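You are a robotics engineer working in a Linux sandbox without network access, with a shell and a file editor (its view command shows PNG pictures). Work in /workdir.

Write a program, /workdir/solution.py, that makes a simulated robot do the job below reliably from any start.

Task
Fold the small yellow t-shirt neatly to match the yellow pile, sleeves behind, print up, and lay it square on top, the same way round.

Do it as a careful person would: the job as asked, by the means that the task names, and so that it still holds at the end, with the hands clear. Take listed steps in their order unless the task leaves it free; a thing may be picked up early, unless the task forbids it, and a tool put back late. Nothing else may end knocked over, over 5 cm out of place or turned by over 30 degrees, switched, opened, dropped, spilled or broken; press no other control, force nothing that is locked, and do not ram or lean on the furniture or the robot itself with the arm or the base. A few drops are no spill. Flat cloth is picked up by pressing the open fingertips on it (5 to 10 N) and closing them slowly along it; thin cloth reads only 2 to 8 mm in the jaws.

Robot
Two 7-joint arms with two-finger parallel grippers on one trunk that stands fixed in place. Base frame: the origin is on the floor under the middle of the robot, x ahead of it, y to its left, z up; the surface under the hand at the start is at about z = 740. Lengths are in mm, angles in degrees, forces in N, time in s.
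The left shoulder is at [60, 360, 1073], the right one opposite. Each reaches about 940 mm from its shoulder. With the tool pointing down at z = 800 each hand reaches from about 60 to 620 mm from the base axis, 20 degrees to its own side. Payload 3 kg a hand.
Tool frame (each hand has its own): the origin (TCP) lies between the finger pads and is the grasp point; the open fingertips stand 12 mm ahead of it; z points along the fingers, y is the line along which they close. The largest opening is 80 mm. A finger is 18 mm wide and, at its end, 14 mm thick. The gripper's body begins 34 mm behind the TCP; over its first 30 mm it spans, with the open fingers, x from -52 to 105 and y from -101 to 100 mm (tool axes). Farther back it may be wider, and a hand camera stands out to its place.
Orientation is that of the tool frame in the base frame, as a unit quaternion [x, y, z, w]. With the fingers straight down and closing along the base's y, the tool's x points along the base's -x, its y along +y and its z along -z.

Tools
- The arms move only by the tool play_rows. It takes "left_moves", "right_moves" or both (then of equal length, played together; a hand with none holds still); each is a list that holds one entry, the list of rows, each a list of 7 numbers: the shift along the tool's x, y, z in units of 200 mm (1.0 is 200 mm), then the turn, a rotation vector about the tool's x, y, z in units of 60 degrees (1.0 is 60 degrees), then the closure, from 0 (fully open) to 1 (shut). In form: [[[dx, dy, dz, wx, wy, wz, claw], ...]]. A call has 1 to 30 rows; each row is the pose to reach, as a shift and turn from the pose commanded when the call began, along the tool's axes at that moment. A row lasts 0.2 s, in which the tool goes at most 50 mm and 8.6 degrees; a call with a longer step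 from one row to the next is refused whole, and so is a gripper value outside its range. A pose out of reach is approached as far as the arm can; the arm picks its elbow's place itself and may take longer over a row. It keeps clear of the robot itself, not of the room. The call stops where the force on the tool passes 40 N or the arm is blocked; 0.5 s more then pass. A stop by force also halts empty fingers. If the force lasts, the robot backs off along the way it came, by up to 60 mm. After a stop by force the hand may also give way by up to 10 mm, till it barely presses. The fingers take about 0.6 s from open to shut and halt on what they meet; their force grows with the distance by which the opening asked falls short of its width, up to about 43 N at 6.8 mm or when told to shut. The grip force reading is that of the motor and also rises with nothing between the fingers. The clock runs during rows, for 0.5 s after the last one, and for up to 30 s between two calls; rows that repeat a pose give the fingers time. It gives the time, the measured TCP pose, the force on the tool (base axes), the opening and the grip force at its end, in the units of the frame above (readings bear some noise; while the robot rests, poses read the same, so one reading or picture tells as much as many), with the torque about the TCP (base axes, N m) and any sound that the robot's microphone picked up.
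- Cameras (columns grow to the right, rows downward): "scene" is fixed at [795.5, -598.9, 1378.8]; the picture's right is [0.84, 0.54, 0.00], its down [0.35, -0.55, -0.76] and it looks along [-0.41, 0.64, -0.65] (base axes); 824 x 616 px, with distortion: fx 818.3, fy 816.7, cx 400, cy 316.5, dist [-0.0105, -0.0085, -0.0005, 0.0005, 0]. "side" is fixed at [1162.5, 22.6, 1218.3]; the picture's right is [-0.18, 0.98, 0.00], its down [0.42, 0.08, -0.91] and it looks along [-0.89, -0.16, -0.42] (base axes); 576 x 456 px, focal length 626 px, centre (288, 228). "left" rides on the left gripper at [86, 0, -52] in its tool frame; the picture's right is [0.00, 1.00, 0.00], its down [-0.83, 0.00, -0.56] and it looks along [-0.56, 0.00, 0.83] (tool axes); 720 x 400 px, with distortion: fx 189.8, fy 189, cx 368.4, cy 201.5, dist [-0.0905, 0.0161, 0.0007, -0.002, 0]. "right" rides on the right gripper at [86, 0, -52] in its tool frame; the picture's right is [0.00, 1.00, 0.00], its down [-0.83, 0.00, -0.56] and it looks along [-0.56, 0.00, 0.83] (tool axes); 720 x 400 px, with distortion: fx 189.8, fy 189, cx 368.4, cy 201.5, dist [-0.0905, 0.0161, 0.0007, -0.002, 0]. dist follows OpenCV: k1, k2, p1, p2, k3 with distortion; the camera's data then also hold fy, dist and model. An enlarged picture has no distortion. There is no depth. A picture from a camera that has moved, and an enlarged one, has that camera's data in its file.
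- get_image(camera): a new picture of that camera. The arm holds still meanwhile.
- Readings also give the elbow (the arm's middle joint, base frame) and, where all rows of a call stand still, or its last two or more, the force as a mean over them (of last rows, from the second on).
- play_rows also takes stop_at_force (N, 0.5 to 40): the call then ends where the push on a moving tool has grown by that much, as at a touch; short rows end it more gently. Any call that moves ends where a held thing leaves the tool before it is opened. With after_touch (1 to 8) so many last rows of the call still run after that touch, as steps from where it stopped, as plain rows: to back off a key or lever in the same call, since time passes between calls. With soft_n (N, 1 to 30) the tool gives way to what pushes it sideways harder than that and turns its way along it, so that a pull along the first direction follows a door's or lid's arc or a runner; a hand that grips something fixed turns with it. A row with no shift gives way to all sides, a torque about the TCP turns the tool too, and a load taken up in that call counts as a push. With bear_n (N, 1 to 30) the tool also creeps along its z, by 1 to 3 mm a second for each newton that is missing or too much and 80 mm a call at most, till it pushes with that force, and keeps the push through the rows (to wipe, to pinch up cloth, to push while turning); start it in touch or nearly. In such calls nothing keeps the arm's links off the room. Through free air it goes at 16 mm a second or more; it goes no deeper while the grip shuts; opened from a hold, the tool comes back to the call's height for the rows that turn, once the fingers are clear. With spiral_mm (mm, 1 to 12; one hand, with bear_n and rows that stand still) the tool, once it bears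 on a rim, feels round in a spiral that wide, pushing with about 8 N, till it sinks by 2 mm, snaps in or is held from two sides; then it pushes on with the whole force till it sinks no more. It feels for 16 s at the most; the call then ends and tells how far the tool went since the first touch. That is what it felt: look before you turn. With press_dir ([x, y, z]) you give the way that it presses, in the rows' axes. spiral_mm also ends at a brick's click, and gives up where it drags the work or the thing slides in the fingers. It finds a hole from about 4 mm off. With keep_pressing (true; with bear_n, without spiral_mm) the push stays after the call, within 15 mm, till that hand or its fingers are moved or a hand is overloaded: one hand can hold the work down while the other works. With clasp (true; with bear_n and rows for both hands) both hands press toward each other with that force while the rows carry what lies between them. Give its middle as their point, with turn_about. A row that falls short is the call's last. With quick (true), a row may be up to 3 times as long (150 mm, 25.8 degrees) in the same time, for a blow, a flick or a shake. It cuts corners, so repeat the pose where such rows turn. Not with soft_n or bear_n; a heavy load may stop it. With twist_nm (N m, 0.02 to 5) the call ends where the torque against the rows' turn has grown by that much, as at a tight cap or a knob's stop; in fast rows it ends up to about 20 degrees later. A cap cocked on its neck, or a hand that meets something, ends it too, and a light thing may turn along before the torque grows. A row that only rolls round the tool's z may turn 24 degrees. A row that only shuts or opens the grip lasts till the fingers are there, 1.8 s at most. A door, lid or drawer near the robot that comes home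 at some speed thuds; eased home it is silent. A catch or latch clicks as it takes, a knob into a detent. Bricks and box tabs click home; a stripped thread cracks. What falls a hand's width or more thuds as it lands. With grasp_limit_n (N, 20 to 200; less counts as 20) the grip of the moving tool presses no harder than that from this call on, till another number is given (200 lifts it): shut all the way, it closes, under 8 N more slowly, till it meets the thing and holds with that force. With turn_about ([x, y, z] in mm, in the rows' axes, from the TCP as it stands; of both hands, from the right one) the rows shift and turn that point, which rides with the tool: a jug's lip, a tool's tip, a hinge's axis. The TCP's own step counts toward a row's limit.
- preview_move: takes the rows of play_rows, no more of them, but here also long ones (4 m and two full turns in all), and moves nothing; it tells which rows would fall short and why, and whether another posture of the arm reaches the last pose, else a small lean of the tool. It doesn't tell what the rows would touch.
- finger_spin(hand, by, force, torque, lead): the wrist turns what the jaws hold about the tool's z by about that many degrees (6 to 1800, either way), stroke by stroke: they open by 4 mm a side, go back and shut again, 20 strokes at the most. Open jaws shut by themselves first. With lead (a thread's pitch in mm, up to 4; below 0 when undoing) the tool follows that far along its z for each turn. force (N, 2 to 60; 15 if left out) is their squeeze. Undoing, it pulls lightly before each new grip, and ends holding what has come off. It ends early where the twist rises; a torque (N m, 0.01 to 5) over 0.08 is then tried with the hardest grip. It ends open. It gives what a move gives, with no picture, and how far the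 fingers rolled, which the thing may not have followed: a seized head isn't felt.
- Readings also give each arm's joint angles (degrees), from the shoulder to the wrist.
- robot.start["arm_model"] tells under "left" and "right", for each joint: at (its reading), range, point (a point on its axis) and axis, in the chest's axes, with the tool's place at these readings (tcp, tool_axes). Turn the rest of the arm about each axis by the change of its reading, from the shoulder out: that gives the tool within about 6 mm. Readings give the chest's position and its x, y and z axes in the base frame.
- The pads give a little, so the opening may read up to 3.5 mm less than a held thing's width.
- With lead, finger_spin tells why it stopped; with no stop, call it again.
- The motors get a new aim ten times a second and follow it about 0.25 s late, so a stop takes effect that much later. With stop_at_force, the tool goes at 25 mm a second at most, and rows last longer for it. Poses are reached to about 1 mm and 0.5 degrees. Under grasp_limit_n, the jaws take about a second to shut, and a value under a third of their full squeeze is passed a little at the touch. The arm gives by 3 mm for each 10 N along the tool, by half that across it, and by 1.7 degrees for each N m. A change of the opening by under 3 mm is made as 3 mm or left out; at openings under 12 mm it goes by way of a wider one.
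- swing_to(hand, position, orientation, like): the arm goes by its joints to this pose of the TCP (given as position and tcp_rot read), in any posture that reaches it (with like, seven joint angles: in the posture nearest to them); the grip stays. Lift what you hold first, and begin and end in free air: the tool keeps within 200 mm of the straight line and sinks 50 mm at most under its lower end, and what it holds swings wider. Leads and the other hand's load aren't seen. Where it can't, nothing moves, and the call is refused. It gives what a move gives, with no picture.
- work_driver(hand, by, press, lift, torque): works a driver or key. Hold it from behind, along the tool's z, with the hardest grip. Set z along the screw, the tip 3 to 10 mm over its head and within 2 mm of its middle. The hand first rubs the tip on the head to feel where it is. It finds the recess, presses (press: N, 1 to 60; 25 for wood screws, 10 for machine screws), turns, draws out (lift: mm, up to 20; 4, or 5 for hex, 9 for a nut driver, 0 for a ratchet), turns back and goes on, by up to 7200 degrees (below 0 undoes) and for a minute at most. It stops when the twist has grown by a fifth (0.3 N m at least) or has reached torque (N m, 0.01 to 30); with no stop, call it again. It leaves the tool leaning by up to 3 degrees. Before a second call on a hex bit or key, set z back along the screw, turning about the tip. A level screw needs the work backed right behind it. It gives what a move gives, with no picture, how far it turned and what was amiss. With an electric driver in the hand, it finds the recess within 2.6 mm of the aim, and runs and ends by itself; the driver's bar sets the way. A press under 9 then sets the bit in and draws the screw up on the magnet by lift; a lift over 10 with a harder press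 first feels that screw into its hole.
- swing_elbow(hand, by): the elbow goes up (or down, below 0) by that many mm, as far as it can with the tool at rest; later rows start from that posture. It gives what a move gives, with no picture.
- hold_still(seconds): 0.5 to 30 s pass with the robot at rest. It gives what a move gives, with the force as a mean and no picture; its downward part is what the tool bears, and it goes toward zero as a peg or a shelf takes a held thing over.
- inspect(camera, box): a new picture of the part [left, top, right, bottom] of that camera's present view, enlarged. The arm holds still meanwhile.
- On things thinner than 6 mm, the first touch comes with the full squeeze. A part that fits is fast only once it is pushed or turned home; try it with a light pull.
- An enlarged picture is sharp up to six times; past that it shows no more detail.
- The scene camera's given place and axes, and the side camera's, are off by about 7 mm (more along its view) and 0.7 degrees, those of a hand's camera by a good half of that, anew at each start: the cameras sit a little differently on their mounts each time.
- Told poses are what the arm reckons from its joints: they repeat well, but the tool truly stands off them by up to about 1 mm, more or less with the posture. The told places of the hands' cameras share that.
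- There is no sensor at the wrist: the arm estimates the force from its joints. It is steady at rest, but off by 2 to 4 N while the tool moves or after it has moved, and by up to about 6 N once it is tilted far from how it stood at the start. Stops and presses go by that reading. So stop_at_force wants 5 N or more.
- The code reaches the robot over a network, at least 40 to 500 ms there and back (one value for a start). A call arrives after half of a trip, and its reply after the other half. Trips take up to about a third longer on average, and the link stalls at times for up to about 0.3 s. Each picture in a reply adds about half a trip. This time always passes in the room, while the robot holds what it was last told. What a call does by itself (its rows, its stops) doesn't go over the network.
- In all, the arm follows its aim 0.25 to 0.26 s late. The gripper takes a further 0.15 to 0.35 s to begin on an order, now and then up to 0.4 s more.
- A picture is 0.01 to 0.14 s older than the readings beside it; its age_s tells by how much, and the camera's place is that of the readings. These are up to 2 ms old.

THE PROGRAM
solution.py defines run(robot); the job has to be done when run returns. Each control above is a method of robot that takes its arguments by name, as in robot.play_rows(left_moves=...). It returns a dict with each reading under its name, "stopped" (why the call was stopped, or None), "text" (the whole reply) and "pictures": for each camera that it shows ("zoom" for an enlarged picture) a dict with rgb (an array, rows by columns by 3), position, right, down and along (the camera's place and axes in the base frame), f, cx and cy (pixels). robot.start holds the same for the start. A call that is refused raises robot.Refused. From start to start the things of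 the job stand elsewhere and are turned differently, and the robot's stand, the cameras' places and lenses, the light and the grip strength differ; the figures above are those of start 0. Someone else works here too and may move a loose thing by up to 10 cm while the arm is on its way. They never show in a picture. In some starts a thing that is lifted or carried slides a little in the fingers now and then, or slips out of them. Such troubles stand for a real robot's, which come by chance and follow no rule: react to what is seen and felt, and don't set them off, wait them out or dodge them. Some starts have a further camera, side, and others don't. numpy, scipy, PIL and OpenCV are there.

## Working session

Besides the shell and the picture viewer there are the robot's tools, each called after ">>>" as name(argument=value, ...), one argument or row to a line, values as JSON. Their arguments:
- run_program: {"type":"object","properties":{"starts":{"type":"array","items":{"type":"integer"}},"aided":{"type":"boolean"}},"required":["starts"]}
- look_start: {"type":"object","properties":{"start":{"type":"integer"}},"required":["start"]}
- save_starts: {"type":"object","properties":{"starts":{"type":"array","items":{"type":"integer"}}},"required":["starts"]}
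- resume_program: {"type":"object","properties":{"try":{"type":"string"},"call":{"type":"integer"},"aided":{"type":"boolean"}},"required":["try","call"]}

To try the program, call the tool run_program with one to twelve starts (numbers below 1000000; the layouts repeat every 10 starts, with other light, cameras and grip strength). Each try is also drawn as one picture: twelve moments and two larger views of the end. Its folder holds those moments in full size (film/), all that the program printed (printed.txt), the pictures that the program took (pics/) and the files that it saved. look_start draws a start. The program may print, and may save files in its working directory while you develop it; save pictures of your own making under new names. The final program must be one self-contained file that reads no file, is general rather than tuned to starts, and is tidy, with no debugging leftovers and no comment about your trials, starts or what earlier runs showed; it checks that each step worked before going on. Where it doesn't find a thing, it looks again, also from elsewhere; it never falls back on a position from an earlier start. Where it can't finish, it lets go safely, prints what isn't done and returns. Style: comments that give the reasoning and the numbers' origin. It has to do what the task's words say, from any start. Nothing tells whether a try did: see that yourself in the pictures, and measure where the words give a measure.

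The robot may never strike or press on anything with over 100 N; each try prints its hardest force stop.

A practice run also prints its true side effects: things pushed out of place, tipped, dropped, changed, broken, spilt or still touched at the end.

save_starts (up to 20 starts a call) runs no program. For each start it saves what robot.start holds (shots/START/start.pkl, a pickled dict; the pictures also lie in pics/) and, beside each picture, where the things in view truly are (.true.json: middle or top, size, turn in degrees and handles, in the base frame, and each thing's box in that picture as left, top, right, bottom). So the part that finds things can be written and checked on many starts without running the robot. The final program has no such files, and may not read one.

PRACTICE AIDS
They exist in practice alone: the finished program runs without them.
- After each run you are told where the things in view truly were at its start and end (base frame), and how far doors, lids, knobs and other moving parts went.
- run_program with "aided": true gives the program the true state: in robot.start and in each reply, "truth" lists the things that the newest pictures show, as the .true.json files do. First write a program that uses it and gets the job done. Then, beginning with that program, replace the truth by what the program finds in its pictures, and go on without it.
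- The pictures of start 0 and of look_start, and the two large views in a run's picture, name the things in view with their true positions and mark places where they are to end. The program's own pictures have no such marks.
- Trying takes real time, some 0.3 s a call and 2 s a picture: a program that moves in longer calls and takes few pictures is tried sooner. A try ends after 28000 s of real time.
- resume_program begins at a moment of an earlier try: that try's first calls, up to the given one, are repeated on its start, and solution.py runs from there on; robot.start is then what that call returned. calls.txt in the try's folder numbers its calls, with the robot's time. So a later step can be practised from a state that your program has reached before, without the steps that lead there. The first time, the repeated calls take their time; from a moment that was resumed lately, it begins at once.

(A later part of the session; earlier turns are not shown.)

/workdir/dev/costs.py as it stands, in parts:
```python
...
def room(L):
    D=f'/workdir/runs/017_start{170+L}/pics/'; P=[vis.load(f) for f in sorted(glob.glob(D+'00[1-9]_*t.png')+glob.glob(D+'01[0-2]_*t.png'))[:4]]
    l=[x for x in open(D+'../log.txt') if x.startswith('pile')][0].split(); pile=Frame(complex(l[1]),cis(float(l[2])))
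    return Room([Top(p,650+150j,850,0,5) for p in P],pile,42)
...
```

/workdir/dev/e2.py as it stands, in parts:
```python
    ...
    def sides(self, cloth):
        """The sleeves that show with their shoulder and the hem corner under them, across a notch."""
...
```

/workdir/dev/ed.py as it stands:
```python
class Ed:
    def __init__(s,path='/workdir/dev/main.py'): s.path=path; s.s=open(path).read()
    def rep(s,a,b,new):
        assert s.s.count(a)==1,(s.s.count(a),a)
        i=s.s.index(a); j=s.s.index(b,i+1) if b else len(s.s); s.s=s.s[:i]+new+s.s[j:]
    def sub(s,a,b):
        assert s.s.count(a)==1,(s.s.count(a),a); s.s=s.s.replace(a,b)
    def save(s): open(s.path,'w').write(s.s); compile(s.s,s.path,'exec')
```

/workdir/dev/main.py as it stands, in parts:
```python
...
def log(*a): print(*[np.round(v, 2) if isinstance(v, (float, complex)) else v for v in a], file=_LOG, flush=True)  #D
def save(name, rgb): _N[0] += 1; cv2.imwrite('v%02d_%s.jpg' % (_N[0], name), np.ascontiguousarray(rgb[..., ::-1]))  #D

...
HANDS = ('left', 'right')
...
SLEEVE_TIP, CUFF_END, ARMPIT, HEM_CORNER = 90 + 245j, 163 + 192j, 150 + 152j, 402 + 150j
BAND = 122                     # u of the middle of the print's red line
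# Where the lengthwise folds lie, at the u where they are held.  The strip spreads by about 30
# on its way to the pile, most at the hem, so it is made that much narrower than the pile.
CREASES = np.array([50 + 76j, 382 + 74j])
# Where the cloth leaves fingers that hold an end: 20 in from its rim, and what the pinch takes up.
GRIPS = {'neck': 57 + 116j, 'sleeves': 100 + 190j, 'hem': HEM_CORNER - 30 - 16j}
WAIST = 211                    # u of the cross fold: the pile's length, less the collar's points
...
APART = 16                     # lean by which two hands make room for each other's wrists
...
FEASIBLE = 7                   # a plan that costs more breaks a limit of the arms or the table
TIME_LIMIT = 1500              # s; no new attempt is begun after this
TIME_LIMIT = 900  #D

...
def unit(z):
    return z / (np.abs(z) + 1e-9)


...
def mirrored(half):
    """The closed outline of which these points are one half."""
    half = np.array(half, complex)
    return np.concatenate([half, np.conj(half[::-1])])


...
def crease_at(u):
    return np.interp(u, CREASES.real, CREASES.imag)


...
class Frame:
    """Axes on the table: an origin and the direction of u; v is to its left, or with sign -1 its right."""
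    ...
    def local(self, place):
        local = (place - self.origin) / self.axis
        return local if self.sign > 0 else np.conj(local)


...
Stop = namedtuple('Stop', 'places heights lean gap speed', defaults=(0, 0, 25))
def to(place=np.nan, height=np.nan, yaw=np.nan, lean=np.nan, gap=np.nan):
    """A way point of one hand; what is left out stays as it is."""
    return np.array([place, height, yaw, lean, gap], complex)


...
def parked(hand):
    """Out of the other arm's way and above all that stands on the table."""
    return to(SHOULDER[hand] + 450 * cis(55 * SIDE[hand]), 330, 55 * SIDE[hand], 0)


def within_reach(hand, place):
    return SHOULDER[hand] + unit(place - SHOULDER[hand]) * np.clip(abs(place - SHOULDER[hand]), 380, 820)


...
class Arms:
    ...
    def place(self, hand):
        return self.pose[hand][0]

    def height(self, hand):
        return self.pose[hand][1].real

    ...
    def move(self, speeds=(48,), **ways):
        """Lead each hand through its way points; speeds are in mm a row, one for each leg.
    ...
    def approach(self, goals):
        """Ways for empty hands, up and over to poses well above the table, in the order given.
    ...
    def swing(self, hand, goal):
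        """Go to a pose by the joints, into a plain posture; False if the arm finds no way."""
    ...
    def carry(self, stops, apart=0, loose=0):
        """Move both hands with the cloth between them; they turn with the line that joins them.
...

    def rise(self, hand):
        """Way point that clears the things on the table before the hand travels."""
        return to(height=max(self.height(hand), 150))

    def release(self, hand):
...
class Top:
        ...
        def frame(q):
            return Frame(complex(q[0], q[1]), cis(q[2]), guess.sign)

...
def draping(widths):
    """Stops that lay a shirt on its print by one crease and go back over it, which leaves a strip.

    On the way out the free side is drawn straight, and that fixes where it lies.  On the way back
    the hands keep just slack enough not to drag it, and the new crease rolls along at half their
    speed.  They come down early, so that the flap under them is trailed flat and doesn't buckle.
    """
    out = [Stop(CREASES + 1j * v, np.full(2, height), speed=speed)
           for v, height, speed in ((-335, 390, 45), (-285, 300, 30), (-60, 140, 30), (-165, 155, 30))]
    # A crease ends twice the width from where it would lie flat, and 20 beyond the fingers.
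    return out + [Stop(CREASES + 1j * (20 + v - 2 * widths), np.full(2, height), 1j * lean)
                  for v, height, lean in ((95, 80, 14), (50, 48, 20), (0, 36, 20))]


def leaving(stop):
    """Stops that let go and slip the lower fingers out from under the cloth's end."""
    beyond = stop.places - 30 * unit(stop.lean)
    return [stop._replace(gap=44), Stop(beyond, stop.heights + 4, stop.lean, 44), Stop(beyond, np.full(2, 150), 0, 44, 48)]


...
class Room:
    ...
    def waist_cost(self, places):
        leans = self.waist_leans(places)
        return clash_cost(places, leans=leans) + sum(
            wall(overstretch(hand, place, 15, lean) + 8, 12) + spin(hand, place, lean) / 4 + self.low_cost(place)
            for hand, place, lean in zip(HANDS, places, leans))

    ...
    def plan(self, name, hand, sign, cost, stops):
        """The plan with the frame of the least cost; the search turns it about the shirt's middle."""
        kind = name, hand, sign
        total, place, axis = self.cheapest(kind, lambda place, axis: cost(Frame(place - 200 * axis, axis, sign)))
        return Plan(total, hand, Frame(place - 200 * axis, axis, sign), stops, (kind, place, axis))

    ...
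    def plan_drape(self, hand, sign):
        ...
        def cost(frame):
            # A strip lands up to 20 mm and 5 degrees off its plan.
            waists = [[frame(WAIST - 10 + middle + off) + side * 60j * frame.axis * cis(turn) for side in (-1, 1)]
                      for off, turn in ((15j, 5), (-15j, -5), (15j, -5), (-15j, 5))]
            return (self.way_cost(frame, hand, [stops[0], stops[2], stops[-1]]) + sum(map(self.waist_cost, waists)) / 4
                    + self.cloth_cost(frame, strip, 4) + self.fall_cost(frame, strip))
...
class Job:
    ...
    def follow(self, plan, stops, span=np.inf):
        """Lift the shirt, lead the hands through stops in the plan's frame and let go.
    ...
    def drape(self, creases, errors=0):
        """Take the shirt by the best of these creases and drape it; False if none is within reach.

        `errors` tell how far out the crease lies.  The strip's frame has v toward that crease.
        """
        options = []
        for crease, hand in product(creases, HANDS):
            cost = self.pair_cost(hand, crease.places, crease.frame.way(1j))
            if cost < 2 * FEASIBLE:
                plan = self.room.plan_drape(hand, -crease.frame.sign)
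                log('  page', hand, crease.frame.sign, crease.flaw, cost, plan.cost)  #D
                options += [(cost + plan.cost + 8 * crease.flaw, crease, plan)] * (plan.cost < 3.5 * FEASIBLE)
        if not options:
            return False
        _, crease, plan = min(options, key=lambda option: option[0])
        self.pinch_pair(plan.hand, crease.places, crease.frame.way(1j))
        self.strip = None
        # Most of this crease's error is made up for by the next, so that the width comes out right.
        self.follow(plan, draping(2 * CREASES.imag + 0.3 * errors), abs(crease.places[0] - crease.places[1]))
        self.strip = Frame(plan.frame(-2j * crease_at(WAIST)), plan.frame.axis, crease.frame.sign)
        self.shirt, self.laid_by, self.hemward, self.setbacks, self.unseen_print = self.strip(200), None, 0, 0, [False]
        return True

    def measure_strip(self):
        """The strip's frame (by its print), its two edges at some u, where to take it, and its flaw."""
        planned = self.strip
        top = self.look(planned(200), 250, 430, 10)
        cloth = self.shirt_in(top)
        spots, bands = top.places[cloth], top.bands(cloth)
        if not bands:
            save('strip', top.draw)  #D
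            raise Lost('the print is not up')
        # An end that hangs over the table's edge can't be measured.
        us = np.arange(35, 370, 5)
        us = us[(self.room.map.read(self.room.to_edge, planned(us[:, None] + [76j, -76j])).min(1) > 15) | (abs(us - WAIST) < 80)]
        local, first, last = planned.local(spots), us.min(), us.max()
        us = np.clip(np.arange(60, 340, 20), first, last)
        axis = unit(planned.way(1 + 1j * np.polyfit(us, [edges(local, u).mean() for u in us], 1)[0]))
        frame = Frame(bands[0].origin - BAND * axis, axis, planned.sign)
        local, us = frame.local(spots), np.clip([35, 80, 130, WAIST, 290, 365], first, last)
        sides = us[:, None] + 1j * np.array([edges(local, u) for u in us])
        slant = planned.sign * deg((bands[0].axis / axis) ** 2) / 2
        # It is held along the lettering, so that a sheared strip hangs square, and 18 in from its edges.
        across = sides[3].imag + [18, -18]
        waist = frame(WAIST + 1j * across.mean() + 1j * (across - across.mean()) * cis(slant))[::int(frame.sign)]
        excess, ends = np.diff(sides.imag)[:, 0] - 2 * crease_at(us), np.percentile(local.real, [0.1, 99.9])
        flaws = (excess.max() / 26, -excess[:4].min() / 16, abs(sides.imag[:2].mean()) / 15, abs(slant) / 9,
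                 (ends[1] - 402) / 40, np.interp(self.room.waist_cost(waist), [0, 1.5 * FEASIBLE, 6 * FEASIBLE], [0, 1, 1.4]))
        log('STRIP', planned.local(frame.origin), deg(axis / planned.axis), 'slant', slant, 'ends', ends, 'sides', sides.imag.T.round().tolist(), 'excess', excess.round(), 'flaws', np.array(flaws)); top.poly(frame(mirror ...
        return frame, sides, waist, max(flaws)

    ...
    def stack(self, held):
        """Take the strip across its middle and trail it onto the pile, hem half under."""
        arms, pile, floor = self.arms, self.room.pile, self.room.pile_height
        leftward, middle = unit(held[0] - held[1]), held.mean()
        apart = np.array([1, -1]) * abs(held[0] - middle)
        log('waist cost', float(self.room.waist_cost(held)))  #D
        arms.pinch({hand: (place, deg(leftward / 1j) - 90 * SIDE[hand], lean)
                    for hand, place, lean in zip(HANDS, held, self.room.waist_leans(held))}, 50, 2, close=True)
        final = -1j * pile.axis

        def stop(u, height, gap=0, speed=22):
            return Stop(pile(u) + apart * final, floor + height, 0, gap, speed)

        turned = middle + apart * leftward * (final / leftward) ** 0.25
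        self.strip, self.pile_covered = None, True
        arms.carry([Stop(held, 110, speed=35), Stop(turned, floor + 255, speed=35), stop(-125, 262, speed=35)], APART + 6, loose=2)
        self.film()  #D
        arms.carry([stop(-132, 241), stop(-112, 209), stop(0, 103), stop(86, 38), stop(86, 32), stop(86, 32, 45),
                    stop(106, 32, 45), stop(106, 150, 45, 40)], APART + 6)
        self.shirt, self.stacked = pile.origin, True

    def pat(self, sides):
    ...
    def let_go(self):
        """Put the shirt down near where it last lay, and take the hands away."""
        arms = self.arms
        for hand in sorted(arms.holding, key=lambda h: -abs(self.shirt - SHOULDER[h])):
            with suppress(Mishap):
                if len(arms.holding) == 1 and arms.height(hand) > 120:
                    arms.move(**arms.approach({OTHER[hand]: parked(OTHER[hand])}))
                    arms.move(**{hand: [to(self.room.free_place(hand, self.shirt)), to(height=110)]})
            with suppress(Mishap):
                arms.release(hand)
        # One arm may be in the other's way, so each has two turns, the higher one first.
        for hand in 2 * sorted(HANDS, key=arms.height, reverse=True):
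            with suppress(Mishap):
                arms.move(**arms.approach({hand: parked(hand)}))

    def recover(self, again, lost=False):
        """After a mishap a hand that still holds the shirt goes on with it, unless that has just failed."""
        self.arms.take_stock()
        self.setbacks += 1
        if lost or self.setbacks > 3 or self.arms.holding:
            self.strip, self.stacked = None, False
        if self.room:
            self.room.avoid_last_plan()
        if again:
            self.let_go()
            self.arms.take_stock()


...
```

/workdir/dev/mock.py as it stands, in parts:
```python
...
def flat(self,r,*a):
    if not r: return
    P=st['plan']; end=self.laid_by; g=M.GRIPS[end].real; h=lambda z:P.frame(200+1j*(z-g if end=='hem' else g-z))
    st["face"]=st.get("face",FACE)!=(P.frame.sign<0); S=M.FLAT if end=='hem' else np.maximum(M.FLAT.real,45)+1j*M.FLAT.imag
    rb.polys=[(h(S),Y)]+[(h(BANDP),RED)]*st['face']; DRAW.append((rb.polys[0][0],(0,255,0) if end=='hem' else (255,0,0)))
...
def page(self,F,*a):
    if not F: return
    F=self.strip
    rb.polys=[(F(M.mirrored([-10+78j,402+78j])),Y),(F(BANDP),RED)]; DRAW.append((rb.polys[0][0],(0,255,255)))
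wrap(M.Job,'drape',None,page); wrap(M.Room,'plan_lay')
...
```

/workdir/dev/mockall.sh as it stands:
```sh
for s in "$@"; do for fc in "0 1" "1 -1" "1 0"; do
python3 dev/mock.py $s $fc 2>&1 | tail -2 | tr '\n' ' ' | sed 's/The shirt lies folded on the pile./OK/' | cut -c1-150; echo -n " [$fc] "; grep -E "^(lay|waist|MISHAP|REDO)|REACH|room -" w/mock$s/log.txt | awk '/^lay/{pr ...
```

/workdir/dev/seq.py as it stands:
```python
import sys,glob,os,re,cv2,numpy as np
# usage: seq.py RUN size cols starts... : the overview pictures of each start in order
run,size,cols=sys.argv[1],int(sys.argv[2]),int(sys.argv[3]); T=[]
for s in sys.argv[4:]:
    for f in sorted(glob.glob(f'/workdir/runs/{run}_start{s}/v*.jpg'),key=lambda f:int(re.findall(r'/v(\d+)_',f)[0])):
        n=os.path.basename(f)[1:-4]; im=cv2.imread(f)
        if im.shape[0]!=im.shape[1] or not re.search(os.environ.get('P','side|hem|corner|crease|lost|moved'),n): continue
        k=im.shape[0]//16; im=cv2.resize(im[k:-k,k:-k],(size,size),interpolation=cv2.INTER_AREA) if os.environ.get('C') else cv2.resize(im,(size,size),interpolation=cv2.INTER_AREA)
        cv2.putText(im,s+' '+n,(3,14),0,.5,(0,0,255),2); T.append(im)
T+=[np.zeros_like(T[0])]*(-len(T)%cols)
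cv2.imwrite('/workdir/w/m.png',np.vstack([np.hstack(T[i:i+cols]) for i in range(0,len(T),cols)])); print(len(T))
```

```bash
cd /workdir; for f in runs/01[6-9]_start*/log.txt runs/02*/log.txt; do awk -v f=${f:5:12} '/^STRIP/{s=$0; sub(/.*sides/,"",s); sub(/excess.*/,"",s); gsub(/\.0/,"",s); gsub(/[][,]/,"",s); if(redo&&lay){print f, prev, "=>", r, c, "=>", s}; prev=s; redo=0; lay=0} /^REDO/{redo=1; r=$0} /^lay drape/{if(redo){lay=1;c=$3}} /^MISHAP/{if(redo)print f, prev, r, $0; redo=0}' $f; done | cut -c1-220; grep -hE "^(CREASE|lay drape|STRIP)" runs/022_start27[17]/log.txt | awk '/^CREASE/{a[++n]=$0} /^lay/{for(i=1;i<=n;i++){split(a[i],x,"flaws"); if (x[2] !~ /[1-9][0-9]*\.[0-9 ].*\] band/) print a[i]}; n=0}' | cut -c1-150
```

```text
016_start154  -70 -72 -72 -74 -71 -69 103 102 105 97 100 100  => REDO 0 [ 50.+70.4j 382.+68.9j] 4.36 =>  -98 -101 -100 -99 -100 -96 72 72 73 73 71 79 
016_start155  -75 -79 -81 -81 -80 -75 98 101 98 99 99 98  => REDO 0 [ 50.+76.6j 382.+74.8j] 1.75 =>  -95 -93 -98 -97 -94 -90 76 78 78 80 75 75 
016_start158  -77 -82 -86 -86 -83 -83 92 102 100 101 101 102  => REDO 0 [ 50.+78.5j 382.+82.9j] 2.43 =>  -91 -97 -100 -99 -92 -81 85 86 84 80 80 76 
017_start172  -63 -62 -66 -66 -68 -55 85 89 91 93 92 108  => REDO 1 [ 1.2 30.2] 4.16 =>  -71 -73 -74 -74 -76 -65 87 87 87 89 88 123 
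017_start172  -71 -73 -74 -74 -76 -65 87 87 87 89 88 123  => REDO 0 [-13.7 -13. ] 2.51 =>  -104 -105 -106 -111 -109 -118 66 66 67 68 68 62 
018_start190  -83 -84 -85 -86 -86 -81 73 76 78 81 79 69  => REDO 0 [-1.7  2.8] 0.9 =>  -94 -91 -90 -94 -95 -91 74 74 70 72 78 86 
018_start194  -67 -67 -66 -69 -68 -65 100 99 94 93 97 96  => REDO 1 [14.4 17.9] 4.78 =>  -68 -69 -69 -70 -70 -69 97 93 89 90 93 98 
018_start195  -81 -84 -85 -86 -86 -87 90 89 87 87 89 89  => REDO 0 [-2.8  8.6] 1.52 =>  -101 -101 -98 -100 -99 -98 80 79 81 78 78 80 
020_start223  -61 -70 -69 -67 -63 -53 85 86 83 78 88 94  REDO 0 [-11.8 -21.5] MISHAP the arms would meet
020_start226  -53 -55 -54 -53 -50 -41 96 93 120 95 98 109  REDO 1 [19.3 35.3] MISHAP the sides don't fold evenly
020_start226  -62 -63 -63 -62 -60 -62 93 95 106 93 95 99  REDO 0 [-13.7 -12.5] MISHAP the print is not up
020_start228  -87 -88 -91 -92 -94 -95 60 66 65 66 71 75  => REDO 1 [-14.1   1.4] 3.29 =>  -86 -87 -90 -92 -95 -93 58 62 61 65 69 73 
020_start228  -87 -87 -90 -92 -95 -93 59 62 61 65 69 73  => REDO 1 [-16.1  -0.8] 3.66 =>  -94 -94 -97 -104 -104 -101 50 59 56 60 65 70 
020_start228  -94 -94 -97 -104 -104 -101 50 59 56 60 65 70  REDO 0 [18.3 27.1] MISHAP the left arm fell short
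020_start233  -81 -104 -103 -104 -101 -103 57 54 53 53 56 62  REDO 0 [12.8 28.7] MISHAP the arms would meet
021_start243  -22 -76 -77 -75 -73 -76 78 81 78 78 81 84  REDO 0 [-36.3   2. ] MISHAP the sides don't fold evenly
CREASE 1 shift (7.47+5.5j) flaws [0.7 0.9 0.3 0.3 0.3 0.2] band 92.0 rise 0.0 near 0.0
CREASE -1 shift (8.6+7.36j) flaws [0.6 0.2 0.1 0.1 0.4 0.4] band 92.0 rise 0.0 near 0.0
CREASE 1 shift (5.36+3.65j) flaws [0.6 0.4 0.3 0.4 0.2 0.8] band 91.0 rise 0.0 near 0.0
CREASE 1 shift (-15.06+4.82j) flaws [0.6 0.1 0.5 0.1 0.7 0.3] band 92.0 rise 0.0 near 0.0
CREASE -1 shift (-12.24-5.22j) flaws [0.8 0.1 0.2 0.1 0.6 0. ] band 92.0 rise 0.0 near 0.0
CREASE 1 shift (-17.74-13.15j) flaws [0.7 0.3 0.3 0.2 0.8 0.2] band 94.0 rise 0.0 near 0.0
CREASE -1 shift (-14.81-2.26j) flaws [0.7 0.3 0.3 0.3 0.7 0.2] band 94.0 rise 0.0 near 0.0
```

```bash
cd /workdir; P='neck|hem|corner|sleeves' python3 dev/seq.py 022 236 8 277 273 274 283 270; grep -B6 -A1 "MISHAP" runs/022_start274/log.txt | cut -c1-300
```

```text
40
   MISS left 4.05 [754.4+351.3j  32.3  +0.j   65.5  +0.j   -3.6  -6.9j   0.   +0.j ]
lay hem 9.01 right (600+148j) -44.0 1 start v -415.0 end 0.0 span 206.1
  t=194.4 (30 rows) L [ 234.  -75. 1155.] y136 w3.4 F[4, -4, -2] j3 36 e-65 R [ 387. -224. 1134.] y135 w5.5 F[-1, 1, 0] j3 22 e107
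   MISS left 205.39 [330.6+23.1j 263.  +0.j  135.7 +0.j   -2.5 -2.6j   0.  +0.j ]
   MISS right 190.79 [484.6-125.6j 263.   +0.j  135.5  +0.j   -2.8  -2.9j   0.   +0.j ]
   TEXT ['left hand out of reach, approached as far as the arm can: row 24 (row 24: the arm would meet the other arm; short by 18.0 mm and 0.0 degrees)', "left joints allow a turn about the tool's z of: [150.0, -50.0]", "right joints allow a turn about the tool's z of: [10.0, -150.0]"]
MISHAP the left arm fell short
trail left 0.4 (420+526j) 118.0
```

View /workdir/w/m.png

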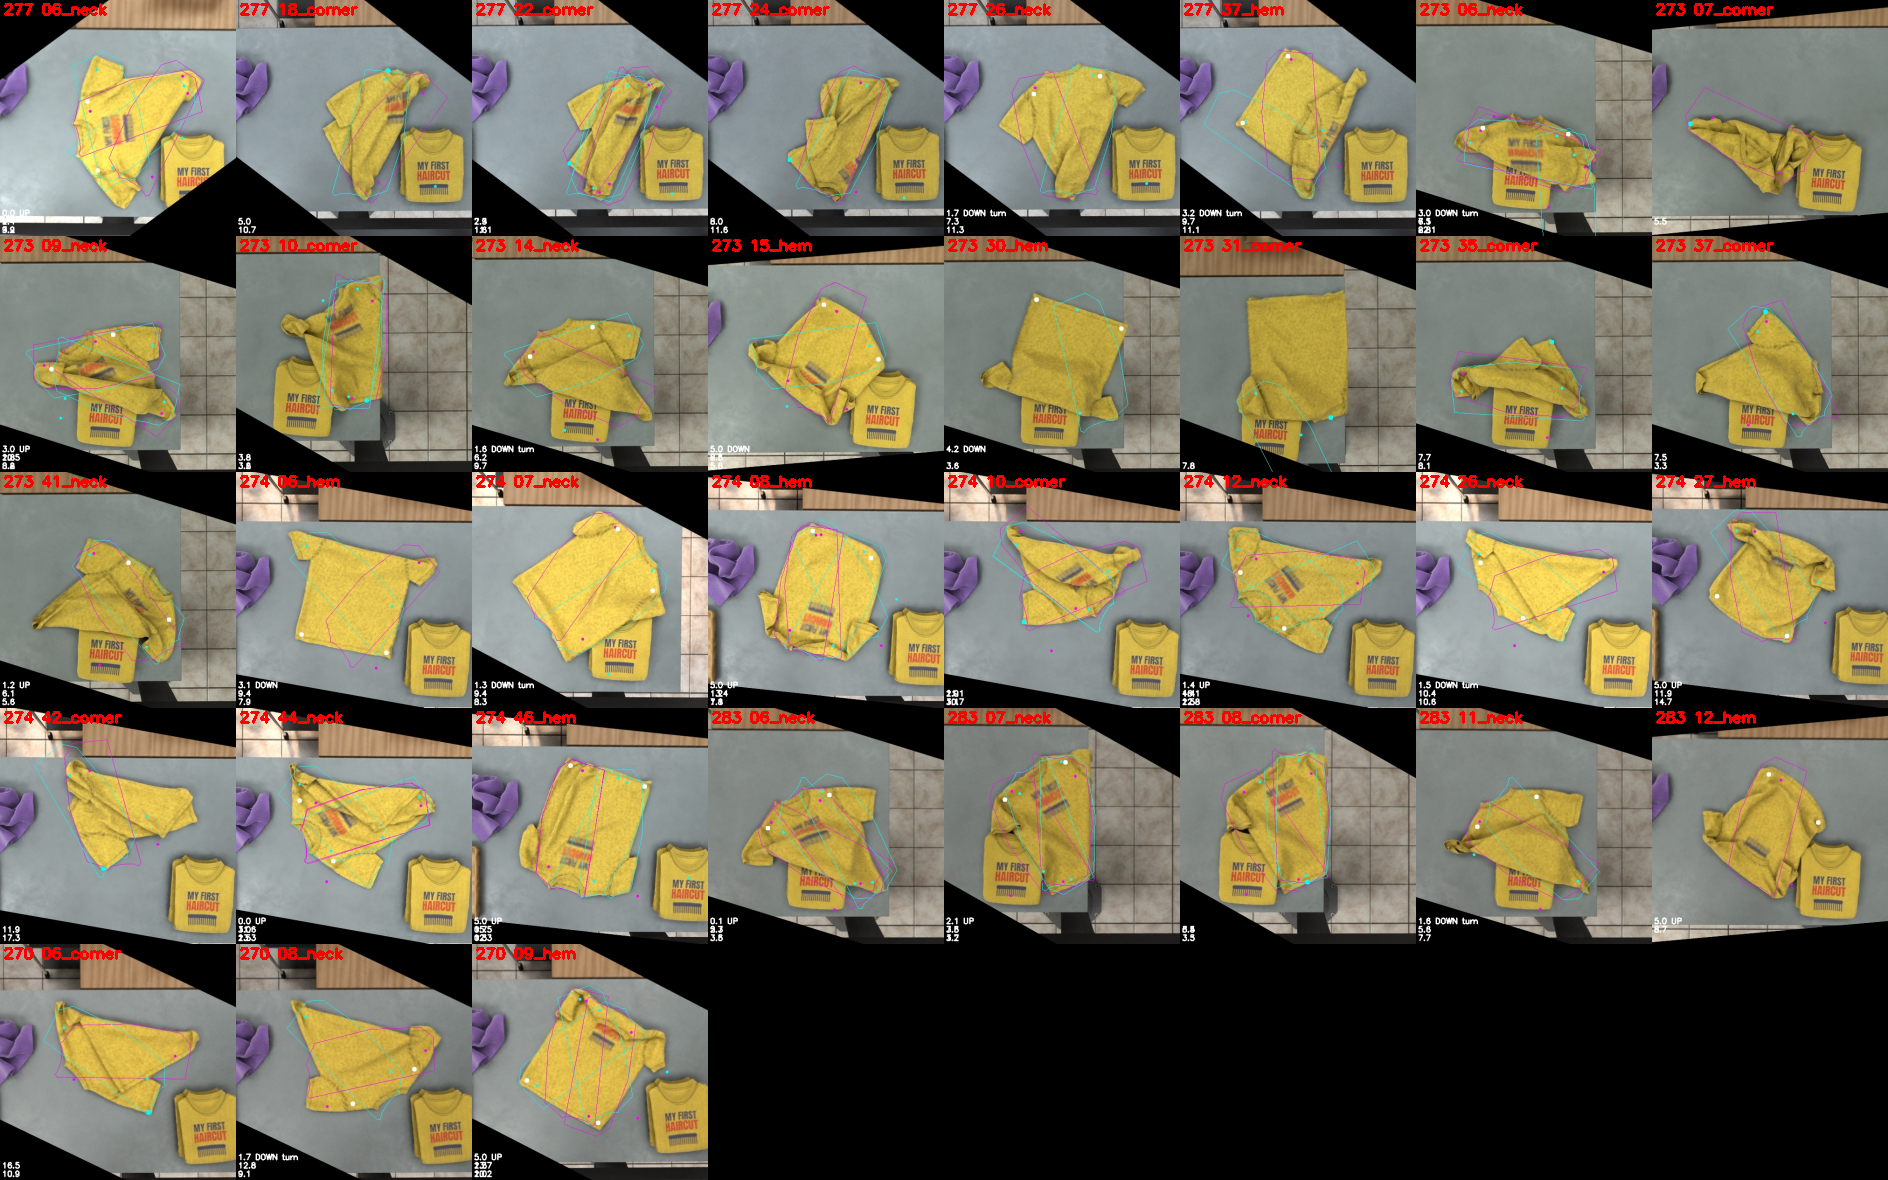

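```bash
cd /workdir; cat > /tmp/t.py <<'EOF'
import glob,re,numpy as np
R=[]
for f in sorted(glob.glob('runs/01[5-9]_start*/log.txt')+glob.glob('runs/02*_start*/log.txt')):
    ev=[]
    for l in open(f):
        w=l.split()
        if l.startswith('TAIL'): ev.append(('T',float(w[2]),int(w[1])))
        elif l.startswith('lay '): ev.append((w[1],float(w[11]) if w[1]=='ends' else 0))
        elif l.startswith('corner'): ev.append(('corner',))
        elif l.startswith('MISHAP'): ev.append(('mis',))
    for i,e in enumerate(ev):
        if e[0]=='ends' and e[1]==0 and ev[i-1][0]=='T':
            nx=[x[0] for x in ev[i+1:]]
            out=next((x for x in nx if x in('drape','corner','mis','T')),None)
            if out in('drape','corner'): R.append((ev[i-1][1],nx[0],out=='drape',ev[i-1][2]))
for a,b in ((300,390),(390,410),(410,430),(430,445),(445,460),(460,475),(475,600)):
    S=[r for r in R if a<=r[0]<b]; print(a,b,len(S),'drape',sum(r[2] for r in S),{k:(sum(r[1]==k for r in S),sum(r[1]==k and r[2] for r in S)) for k in('neck','hem','sleeves','corner')})
# what follows a tail of a given length when it is handed on
P=[]
for f in sorted(glob.glob('runs/01[5-9]_start*/log.txt')+glob.glob('runs/02*_start*/log.txt')):
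    T=[(int(l.split()[1]),float(l.split()[2])) for l in open(f) if l.startswith('TAIL')]
    P+=[(a[1],b[1]) for a,b in zip(T,T[1:]) if b[0]==a[0]+1]
for a,b in ((0,280),(280,340),(340,380),(380,400),(400,600)): print(a,b,sorted(int(y) for x,y in P if a<=x<b)[::(4 if a==0 else 1)])
EOF
python3 /tmp/t.py
```

```text
300 390 4 drape 0 {'neck': (0, 0), 'hem': (1, 0), 'sleeves': (0, 0), 'corner': (3, 0)}
390 410 35 drape 7 {'neck': (3, 1), 'hem': (3, 3), 'sleeves': (0, 0), 'corner': (22, 0)}
410 430 34 drape 6 {'neck': (8, 2), 'hem': (7, 4), 'sleeves': (0, 0), 'corner': (16, 0)}
430 445 24 drape 14 {'neck': (11, 8), 'hem': (3, 2), 'sleeves': (2, 1), 'corner': (3, 0)}
445 460 28 drape 19 {'neck': (16, 13), 'hem': (6, 4), 'sleeves': (0, 0), 'corner': (2, 0)}
460 475 13 drape 10 {'neck': (12, 9), 'hem': (1, 1), 'sleeves': (0, 0), 'corner': (0, 0)}
475 600 3 drape 2 {'neck': (3, 2), 'hem': (0, 0), 'sleeves': (0, 0), 'corner': (0, 0)}
0 280 [241, 369, 380, 392, 397, 407, 409, 416, 423, 425, 427, 432, 434, 436, 443, 445, 447, 448, 450, 453, 456, 465, 471, 475]
280 340 [301, 323, 343, 344, 356, 364, 371, 373, 376, 379, 385, 386, 387, 390, 393, 395, 398, 406, 406, 407, 412, 419, 421, 425, 425, 430, 433, 438, 438, 452, 453, 455, 456, 467, 478]
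340 380 [317, 323, 333, 340, 345, 346, 348, 353, 356, 358, 360, 362, 364, 367, 368, 369, 371, 376, 376, 376, 379, 380, 381, 382, 384, 387, 388, 390, 396, 396, 396, 398, 400, 403, 403, 404, 404, 406, 409, 409, 413, 413, 414, 418, 419, 429, 435, 444, 449, 455, 462, 473]
380 400 [342, 342, 359, 360, 377, 384, 386, 390, 393, 394, 398, 405, 409, 413, 419, 424, 434, 441, 443, 460, 462]
400 600 [343, 390, 399, 422, 428, 451]
```

```bash
cd /workdir; grep -n "crease_at\|CREASES" dev/main.py | cut -c1-170; grep -n "crease_at\|CREASES" dev/mock.py dev/costs*.py | cut -c1-120
```

```text
52:CREASES = np.array([50 + 76j, 382 + 74j])
116:def crease_at(u):
117:    return np.interp(u, CREASES.real, CREASES.imag)
689:            places = CREASES + [near * max(shift.real, 0) + 1j * (0.85 * shift.imag - rise / 6), -lack]
779:    out = [Stop(CREASES + 1j * v, np.full(2, height), speed=speed)
782:    return out + [Stop(CREASES + 1j * (20 + v - 2 * widths), np.full(2, height), 1j * lean)
1049:                *[self.taking_cost(side, hand, CREASES, 1j * side.axis) + extra[hand, sign] for hand in HANDS]))
1072:        stops, middle = draping(2 * CREASES.imag), -2j * crease_at(WAIST)
1409:        self.follow(plan, draping(2 * CREASES.imag + 0.3 * errors), abs(crease.places[0] - crease.places[1]))
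1410:        self.strip = Frame(plan.frame(-2j * crease_at(WAIST)), plan.frame.axis, crease.frame.sign)
1436:        excess, ends = np.diff(sides.imag)[:, 0] - 2 * crease_at(us), np.percentile(local.real, [0.1, 99.9])
1451:            for side in np.abs(distances - crease_at(sides.real)).mean(0).argsort():
1453:                errors = np.interp(CREASES.real, sides.real[:, 0], distances[:, side]) - CREASES.imag
1455:                if abs(errors[0]) < 16 and self.drape([Edge(turned(CREASES + 1j * (errors - 6)), turned, 0)], errors):
dev/costs.py:22:        mid=-2j*crease_at(WAIST)
```

```bash
cd /workdir; cat > /tmp/e.py <<'EOF'
from ed import Ed; e=Ed()
e.rep("# Where the lengthwise folds lie, at the u","# Where the cloth leaves fingers",'''# Where a lengthwise fold is pinched, by the neck and by the hem; its edge comes to lie 4 farther out.
CREASES = np.array([50 + 78j, 382 + 76j])
# The strip's free edge and its held one, from the print's middle.  On its way to the pile it spreads by
# about 30, more on the free side, whose flap falls open if it is too narrow.
FREE_EDGE, HELD_EDGE = 71, 82
# The strip's width at both ends of the crease; the hem spreads most.
WIDTHS = FREE_EDGE + HELD_EDGE - np.array([0, 4])
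''')
e.sub('''def crease_at(u):
    return np.interp(u, CREASES.real, CREASES.imag)


''','')
e.sub("""    # A crease ends twice the width from where it would lie flat, and 20 beyond the fingers.
    return out + [Stop(CREASES + 1j * (20 + v - 2 * widths)""","""    # A crease ends twice the width from where it would lie flat.  The fingers stop 32 short of that:
    # it lies 20 beyond them, and the two folds are round.
    return out + [Stop(CREASES + 1j * (32 + v - 2 * widths)""")
e.sub("""def leaving(stop):""","""# The middle line of the strip that this leaves.
STRIP_LINE = 1j * np.mean(CREASES.imag - 1.5 * WIDTHS)


def leaving(stop):""")
e.sub("""        stops, middle = draping(2 * CREASES.imag), -2j * crease_at(WAIST)
        strip = middle + mirrored([-10 + 85j, 400 + 80j])
""","""        stops, strip = draping(WIDTHS), STRIP_LINE + mirrored([-10 + 85j, 400 + 80j])
""")
e.sub("frame(WAIST - 10 + middle + off)","frame(WAIST - 10 + STRIP_LINE + off)")
e.sub("""        # Most of this crease's error is made up for by the next, so that the width comes out right.
        self.follow(plan, draping(2 * CREASES.imag + 0.3 * errors),""","""        # Half of this crease's error goes into the width, and half into the print's being off the middle.
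        self.follow(plan, draping(WIDTHS + errors / 2),""")
e.sub("Frame(plan.frame(-2j * crease_at(WAIST)),","Frame(plan.frame(STRIP_LINE),")
e.rep("        excess, ends = np.diff(sides.imag)","        log('STRIP'","""        errors, length = np.abs(sides.imag) - [FREE_EDGE, HELD_EDGE], np.percentile(local.real, 99.9)
        excess = errors.sum(1)
        # The collar half shows on the pile, so that its flaws count more.
        flaws = (np.abs(errors[:3].mean(0)).max() / 13, np.abs(excess[:4] - 2).max() / 15, excess.max() / 24, abs(slant) / 9,
                 (length - HEM_CORNER.real) / 40, np.interp(self.room.waist_cost(waist) / FEASIBLE, [0, 1.5, 6], [0, 1, 1.4]))
        ends = np.percentile(local.real, [0.1, 99.9])  #D
""")
e.sub("np.abs(distances - crease_at(sides.real)).mean(0).argsort()","np.abs(distances - HELD_EDGE).mean(0).argsort()")
e.sub("distances[:, side]) - CREASES.imag\n","distances[:, side]) - HELD_EDGE\n")
e.sub("CREASES + 1j * (errors - 6)","CREASES + 1j * (errors - 2)")
e.sub("""        arms.carry([stop(-132, 241), stop(-112, 209), stop(0, 103), stop(86, 38), stop(86, 32), stop(86, 32, 45),
                    stop(106, 32, 45), stop(106, 150, 45, 40)], APART + 6)
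        self.shirt, self.stacked = pile.origin, True
""","""        # The ends touch down at the collar's edge, and the hands sink as fast as they travel to the fold's.
        arms.carry([stop(-132, 241), stop(-112, 209), stop(0, 103), stop(86, 38), stop(86, 32), stop(86, 32, 45)], APART + 6)
        self.shirt, self.stacked = pile.origin, True
        arms.carry([stop(106, 32, 45), stop(106, 150, 45, 30)._replace(lean=off_trunk(pile.origin))], APART + 6)
""")
e.sub('''def within_reach(hand, place):''','''def off_trunk(place):
    """The lean that tips the wrist away from the trunk, near which a hand can't rise otherwise."""
    return -25 * unit(place)


def within_reach(hand, place):''')
e.sub('''    def rise(self, hand):
        """Way point that clears the things on the table before the hand travels."""
        return to(height=max(self.height(hand), 150))
''','''    def rise(self, hand, lean=np.nan):
        """Way point that clears the things on the table before the hand travels."""
        return to(height=max(self.height(hand), 150), lean=lean)

    def retreat(self):
        """Park both hands.  One arm may be in the other's way, so they take turns, the higher one first."""
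        for turn, hand in product(range(3), sorted(HANDS, key=self.height, reverse=True)):
            try:
                self.move(**self.approach({hand: parked(hand)}))
            except Mishap:
                log('RETREAT', turn, hand)  #D
                if turn:
                    self.swing(hand, np.nan_to_num(parked(hand)))
                else:
                    with suppress(Mishap):
                        self.move(**{hand: [self.rise(hand, self.pose[hand][3] + off_trunk(self.place(hand)))]})
''')
e.rep("        # One arm may be in the other's way, so each has two turns","    def recover(","""        arms.retreat()

""")
e.sub("self.swing(hand, np.nan_to_num(parked(hand)))","self.swing(hand, parked(hand))")
e.sub("TIME_LIMIT = 1500 ","TIME_LIMIT = 1700 ")
e.sub("TIME_LIMIT = 900  #D","TIME_LIMIT = 950  #D")
e.save()
EOF
PYTHONPATH=/workdir/dev python3 /tmp/e.py; sed -i 's/mid=-2j\*crease_at(WAIST)/mid=STRIP_LINE/' dev/costs.py; sed -i 's/M.mirrored(\[-10+78j,402+78j\])/M.mirrored([-10+76j,402+76j])+5j/' dev/mock.py; grep -n -A6 "np.percentile(local.real, 99.9)" dev/main.py | cut -c1-200; bash dev/mockall.sh 48 46 47 2>&1 | cut -c1-220; grep -A12 "^waist" w/mock48/log.txt | cut -c1-200; grep STRIP w/mock48/log.txt | cut -c1-400
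```

```text
1458:        errors, length = np.abs(sides.imag) - [FREE_EDGE, HELD_EDGE], np.percentile(local.real, 99.9)
1459-        excess = errors.sum(1)
1460-        # The collar half shows on the pile, so that its flaws count more.
1461-        flaws = (np.abs(errors[:3].mean(0)).max() / 13, np.abs(excess[:4] - 2).max() / 15, excess.max() / 24, abs(slant) / 9,
1462-                 (length - HEM_CORNER.real) / 40, np.interp(self.room.waist_cost(waist) / FEASIBLE, [0, 1.5, 6], [0, 1, 1.4]))
1463-        ends = np.percentile(local.real, [0.1, 99.9])  #D
1464-        log('STRIP', planned.local(frame.origin), deg(axis / planned.axis), 'slant', slant, 'ends', ends, 'sides', sides.imag.T.round().tolist(), 'excess', excess.round(), 'flaws', np.array(flaws
OK 48 cpu 22.2 robot 180 
 [0 1] ends 1.52 l -1 v-340.0 s0.0; neck 3.4 l -1 v-315.0 s-30.0; hem 4.38 l 1 v-415.0 s0.0; drape 2.32 r 1 v-257.0 s-196.0; waist cost 0.96; 
OK 48 cpu 42.9 robot 246 
 [1 -1] ends 1.52 l -1 v-340.0 s0.0; neck 10.02 l 1 v-375.0 s0.0; hem 11.13 r 1 v-415.0 s0.0; hem 4.36 r -1 v-415.0 s0.0; hem 10.94 l -1 v-415.0 s0.0; drape 2.32 r 1 v-257.0 s-196.0; waist cost 0.96; 
OK 48 cpu 15.1 robot 155 
 [1 0] ends 1.52 l -1 v-340.0 s0.0; hem 4.38 l 1 v-415.0 s0.0; drape 2.32 r 1 v-257.0 s-196.0; waist cost 0.96; 
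OK 46 cpu 17.3 robot 175 
 [0 1] ends 8.54 l 1 v-340.0 s0.0; neck 8.85 r 1 v-315.0 s-90.0; hem 10.62 l -1 v-415.0 s0.0; drape 4.27 r 1 v-257.0 s-196.0; waist cost 3.27; 
Not done: the shirt is not folded and on the pile. 46 cpu 127.8 robot 988 
 [1 -1] ends 8.54 l 1 v-340.0 s0.0; neck 13.72 r 1 v-375.0 s0.0; ends 8.53 l 1 v-340.0 s0.0; neck 13.72 r 1 v-375.0 s0.0; ends 8.53 l 1 v-340.0 s0.0; neck 13.72 r 1 v-375.0 s0.0; ends 8.53 l 1 v-340.0 s0.0; neck 13.74 r 
OK 46 cpu 11.3 robot 153 
 [1 0] ends 8.54 l 1 v-340.0 s0.0; hem 10.37 r 1 v-415.0 s0.0; drape 4.27 r 1 v-257.0 s-196.0; waist cost 3.27; 
OK 47 cpu 26.4 robot 186 
 [0 1] ends 1.3 l 1 v-340.0 s0.0; neck 3.63 r -1 v-375.0 s0.0; hem 2.61 r 1 v-415.0 s0.0; drape 1.78 l -1 v-257.0 s-196.0; waist cost 1.11; 
OK 47 cpu 30.1 robot 189 
 [1 -1] ends 1.3 l 1 v-340.0 s0.0; neck 3.13 l 1 v-375.0 s0.0; hem 2.61 r 1 v-415.0 s0.0; drape 1.78 l -1 v-257.0 s-196.0; waist cost 1.11; 
OK 47 cpu 22.2 robot 187 
 [1 0] ends 1.3 l 1 v-340.0 s0.0; hem 0.55 r -1 v-415.0 s0.0; hem 2.61 l -1 v-415.0 s0.0; drape 1.78 l -1 v-257.0 s-196.0; waist cost 1.11; 
waist cost 0.96
  t=118.3 swing left [np.float64(716.9737866787581), np.float64(197.71849133924226), np.float64(890.0)] [5.0, -20.9, 6.8, 147.5, 3.0, 53.3, 9.6] None
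  t=121.8 swing right [np.float64(583.0695380797657), np.float64(58.83001183172578), np.float64(890.0)] [7.7, -5.6, 5.4, 132.9, 0.7, 52.7, 12.6] None
  t=121.8 ELBOW left -175.39 -175.39 [np.float64(716.9737866787581), np.float64(197.71849133924226), np.float64(890.0)] None
  t=121.8 ELBOW right -224.32 -224.32 [np.float64(583.0695380797657), np.float64(58.83001183172578), np.float64(890.0)] None
  t=124.3 (9 rows) L [699. 156. 757.] y-150 w50.0 F[0, 0, 7] j3 7 e21 R [601. 100. 757.] y30 w50.0 F[0, 0, 7] j3 5 e5
  t=125.2 (1 rows) L [699. 156. 757.] y-150 w5 F[0, 0, 7] j3 7 e21 R [601. 100. 757.] y30 w5 F[0, 0, 7] j3 5 e5
  t=126.1 (1 rows) L [699. 156. 772.] y-150 w5 F[0, 0, 7] j3 7 e21 R [601. 100. 772.] y30 w5 F[0, 0, 7] j3 5 e5
  t=130.4 (18 rows) L [ 482.   87. 1044.] y-88 w5 F[0, 0, 7] j3 7 e32 R [ 487.  -26. 1044.] y92 w5 F[0, 0, 7] j3 5 e-32
  t=134.9 (19 rows) L [271.  78. 814.] y-88 w45.0 F[0, 0, 7] j3 7 e22 R [276. -35. 814.] y92 w45.0 F[0, 0, 7] j3 5 e-23
  t=136.6 (5 rows) L [251.  77. 932.] y-88 w45.0 F[0, 0, 7] j3 7 e57 R [256. -36. 932.] y92 w45.0 F[0, 0, 7] j3 5 e-56
  t=140.1 swing right [np.float64(420.6373973254307), np.float64(-150.17981459162593), np.float64(890.0)] [7.7, -5.6, 5.4, 132.9, 0.7, 52.7, 12.6] None
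  t=143.6 swing left [np.float64(407.7053087639394), np.float64(210.56687276697303), np.float64(890.0)] [5.0, -20.9, 6.8, 147.5, 3.0, 53.3, 9.6] None
STRIP (1.43-0.07j) 0.08 slant 0.21 ends [ -8.1 398.3] sides [[-69.0, -69.0, -69.0, -69.0, -69.0, -68.0], [80.0, 80.0, 80.0, 80.0, 80.0, 80.0]] excess [-4. -4. -4. -4. -4. -5.] flaws [ 0.2  0.4 -0.2  0.  -0.1  0.1]
```

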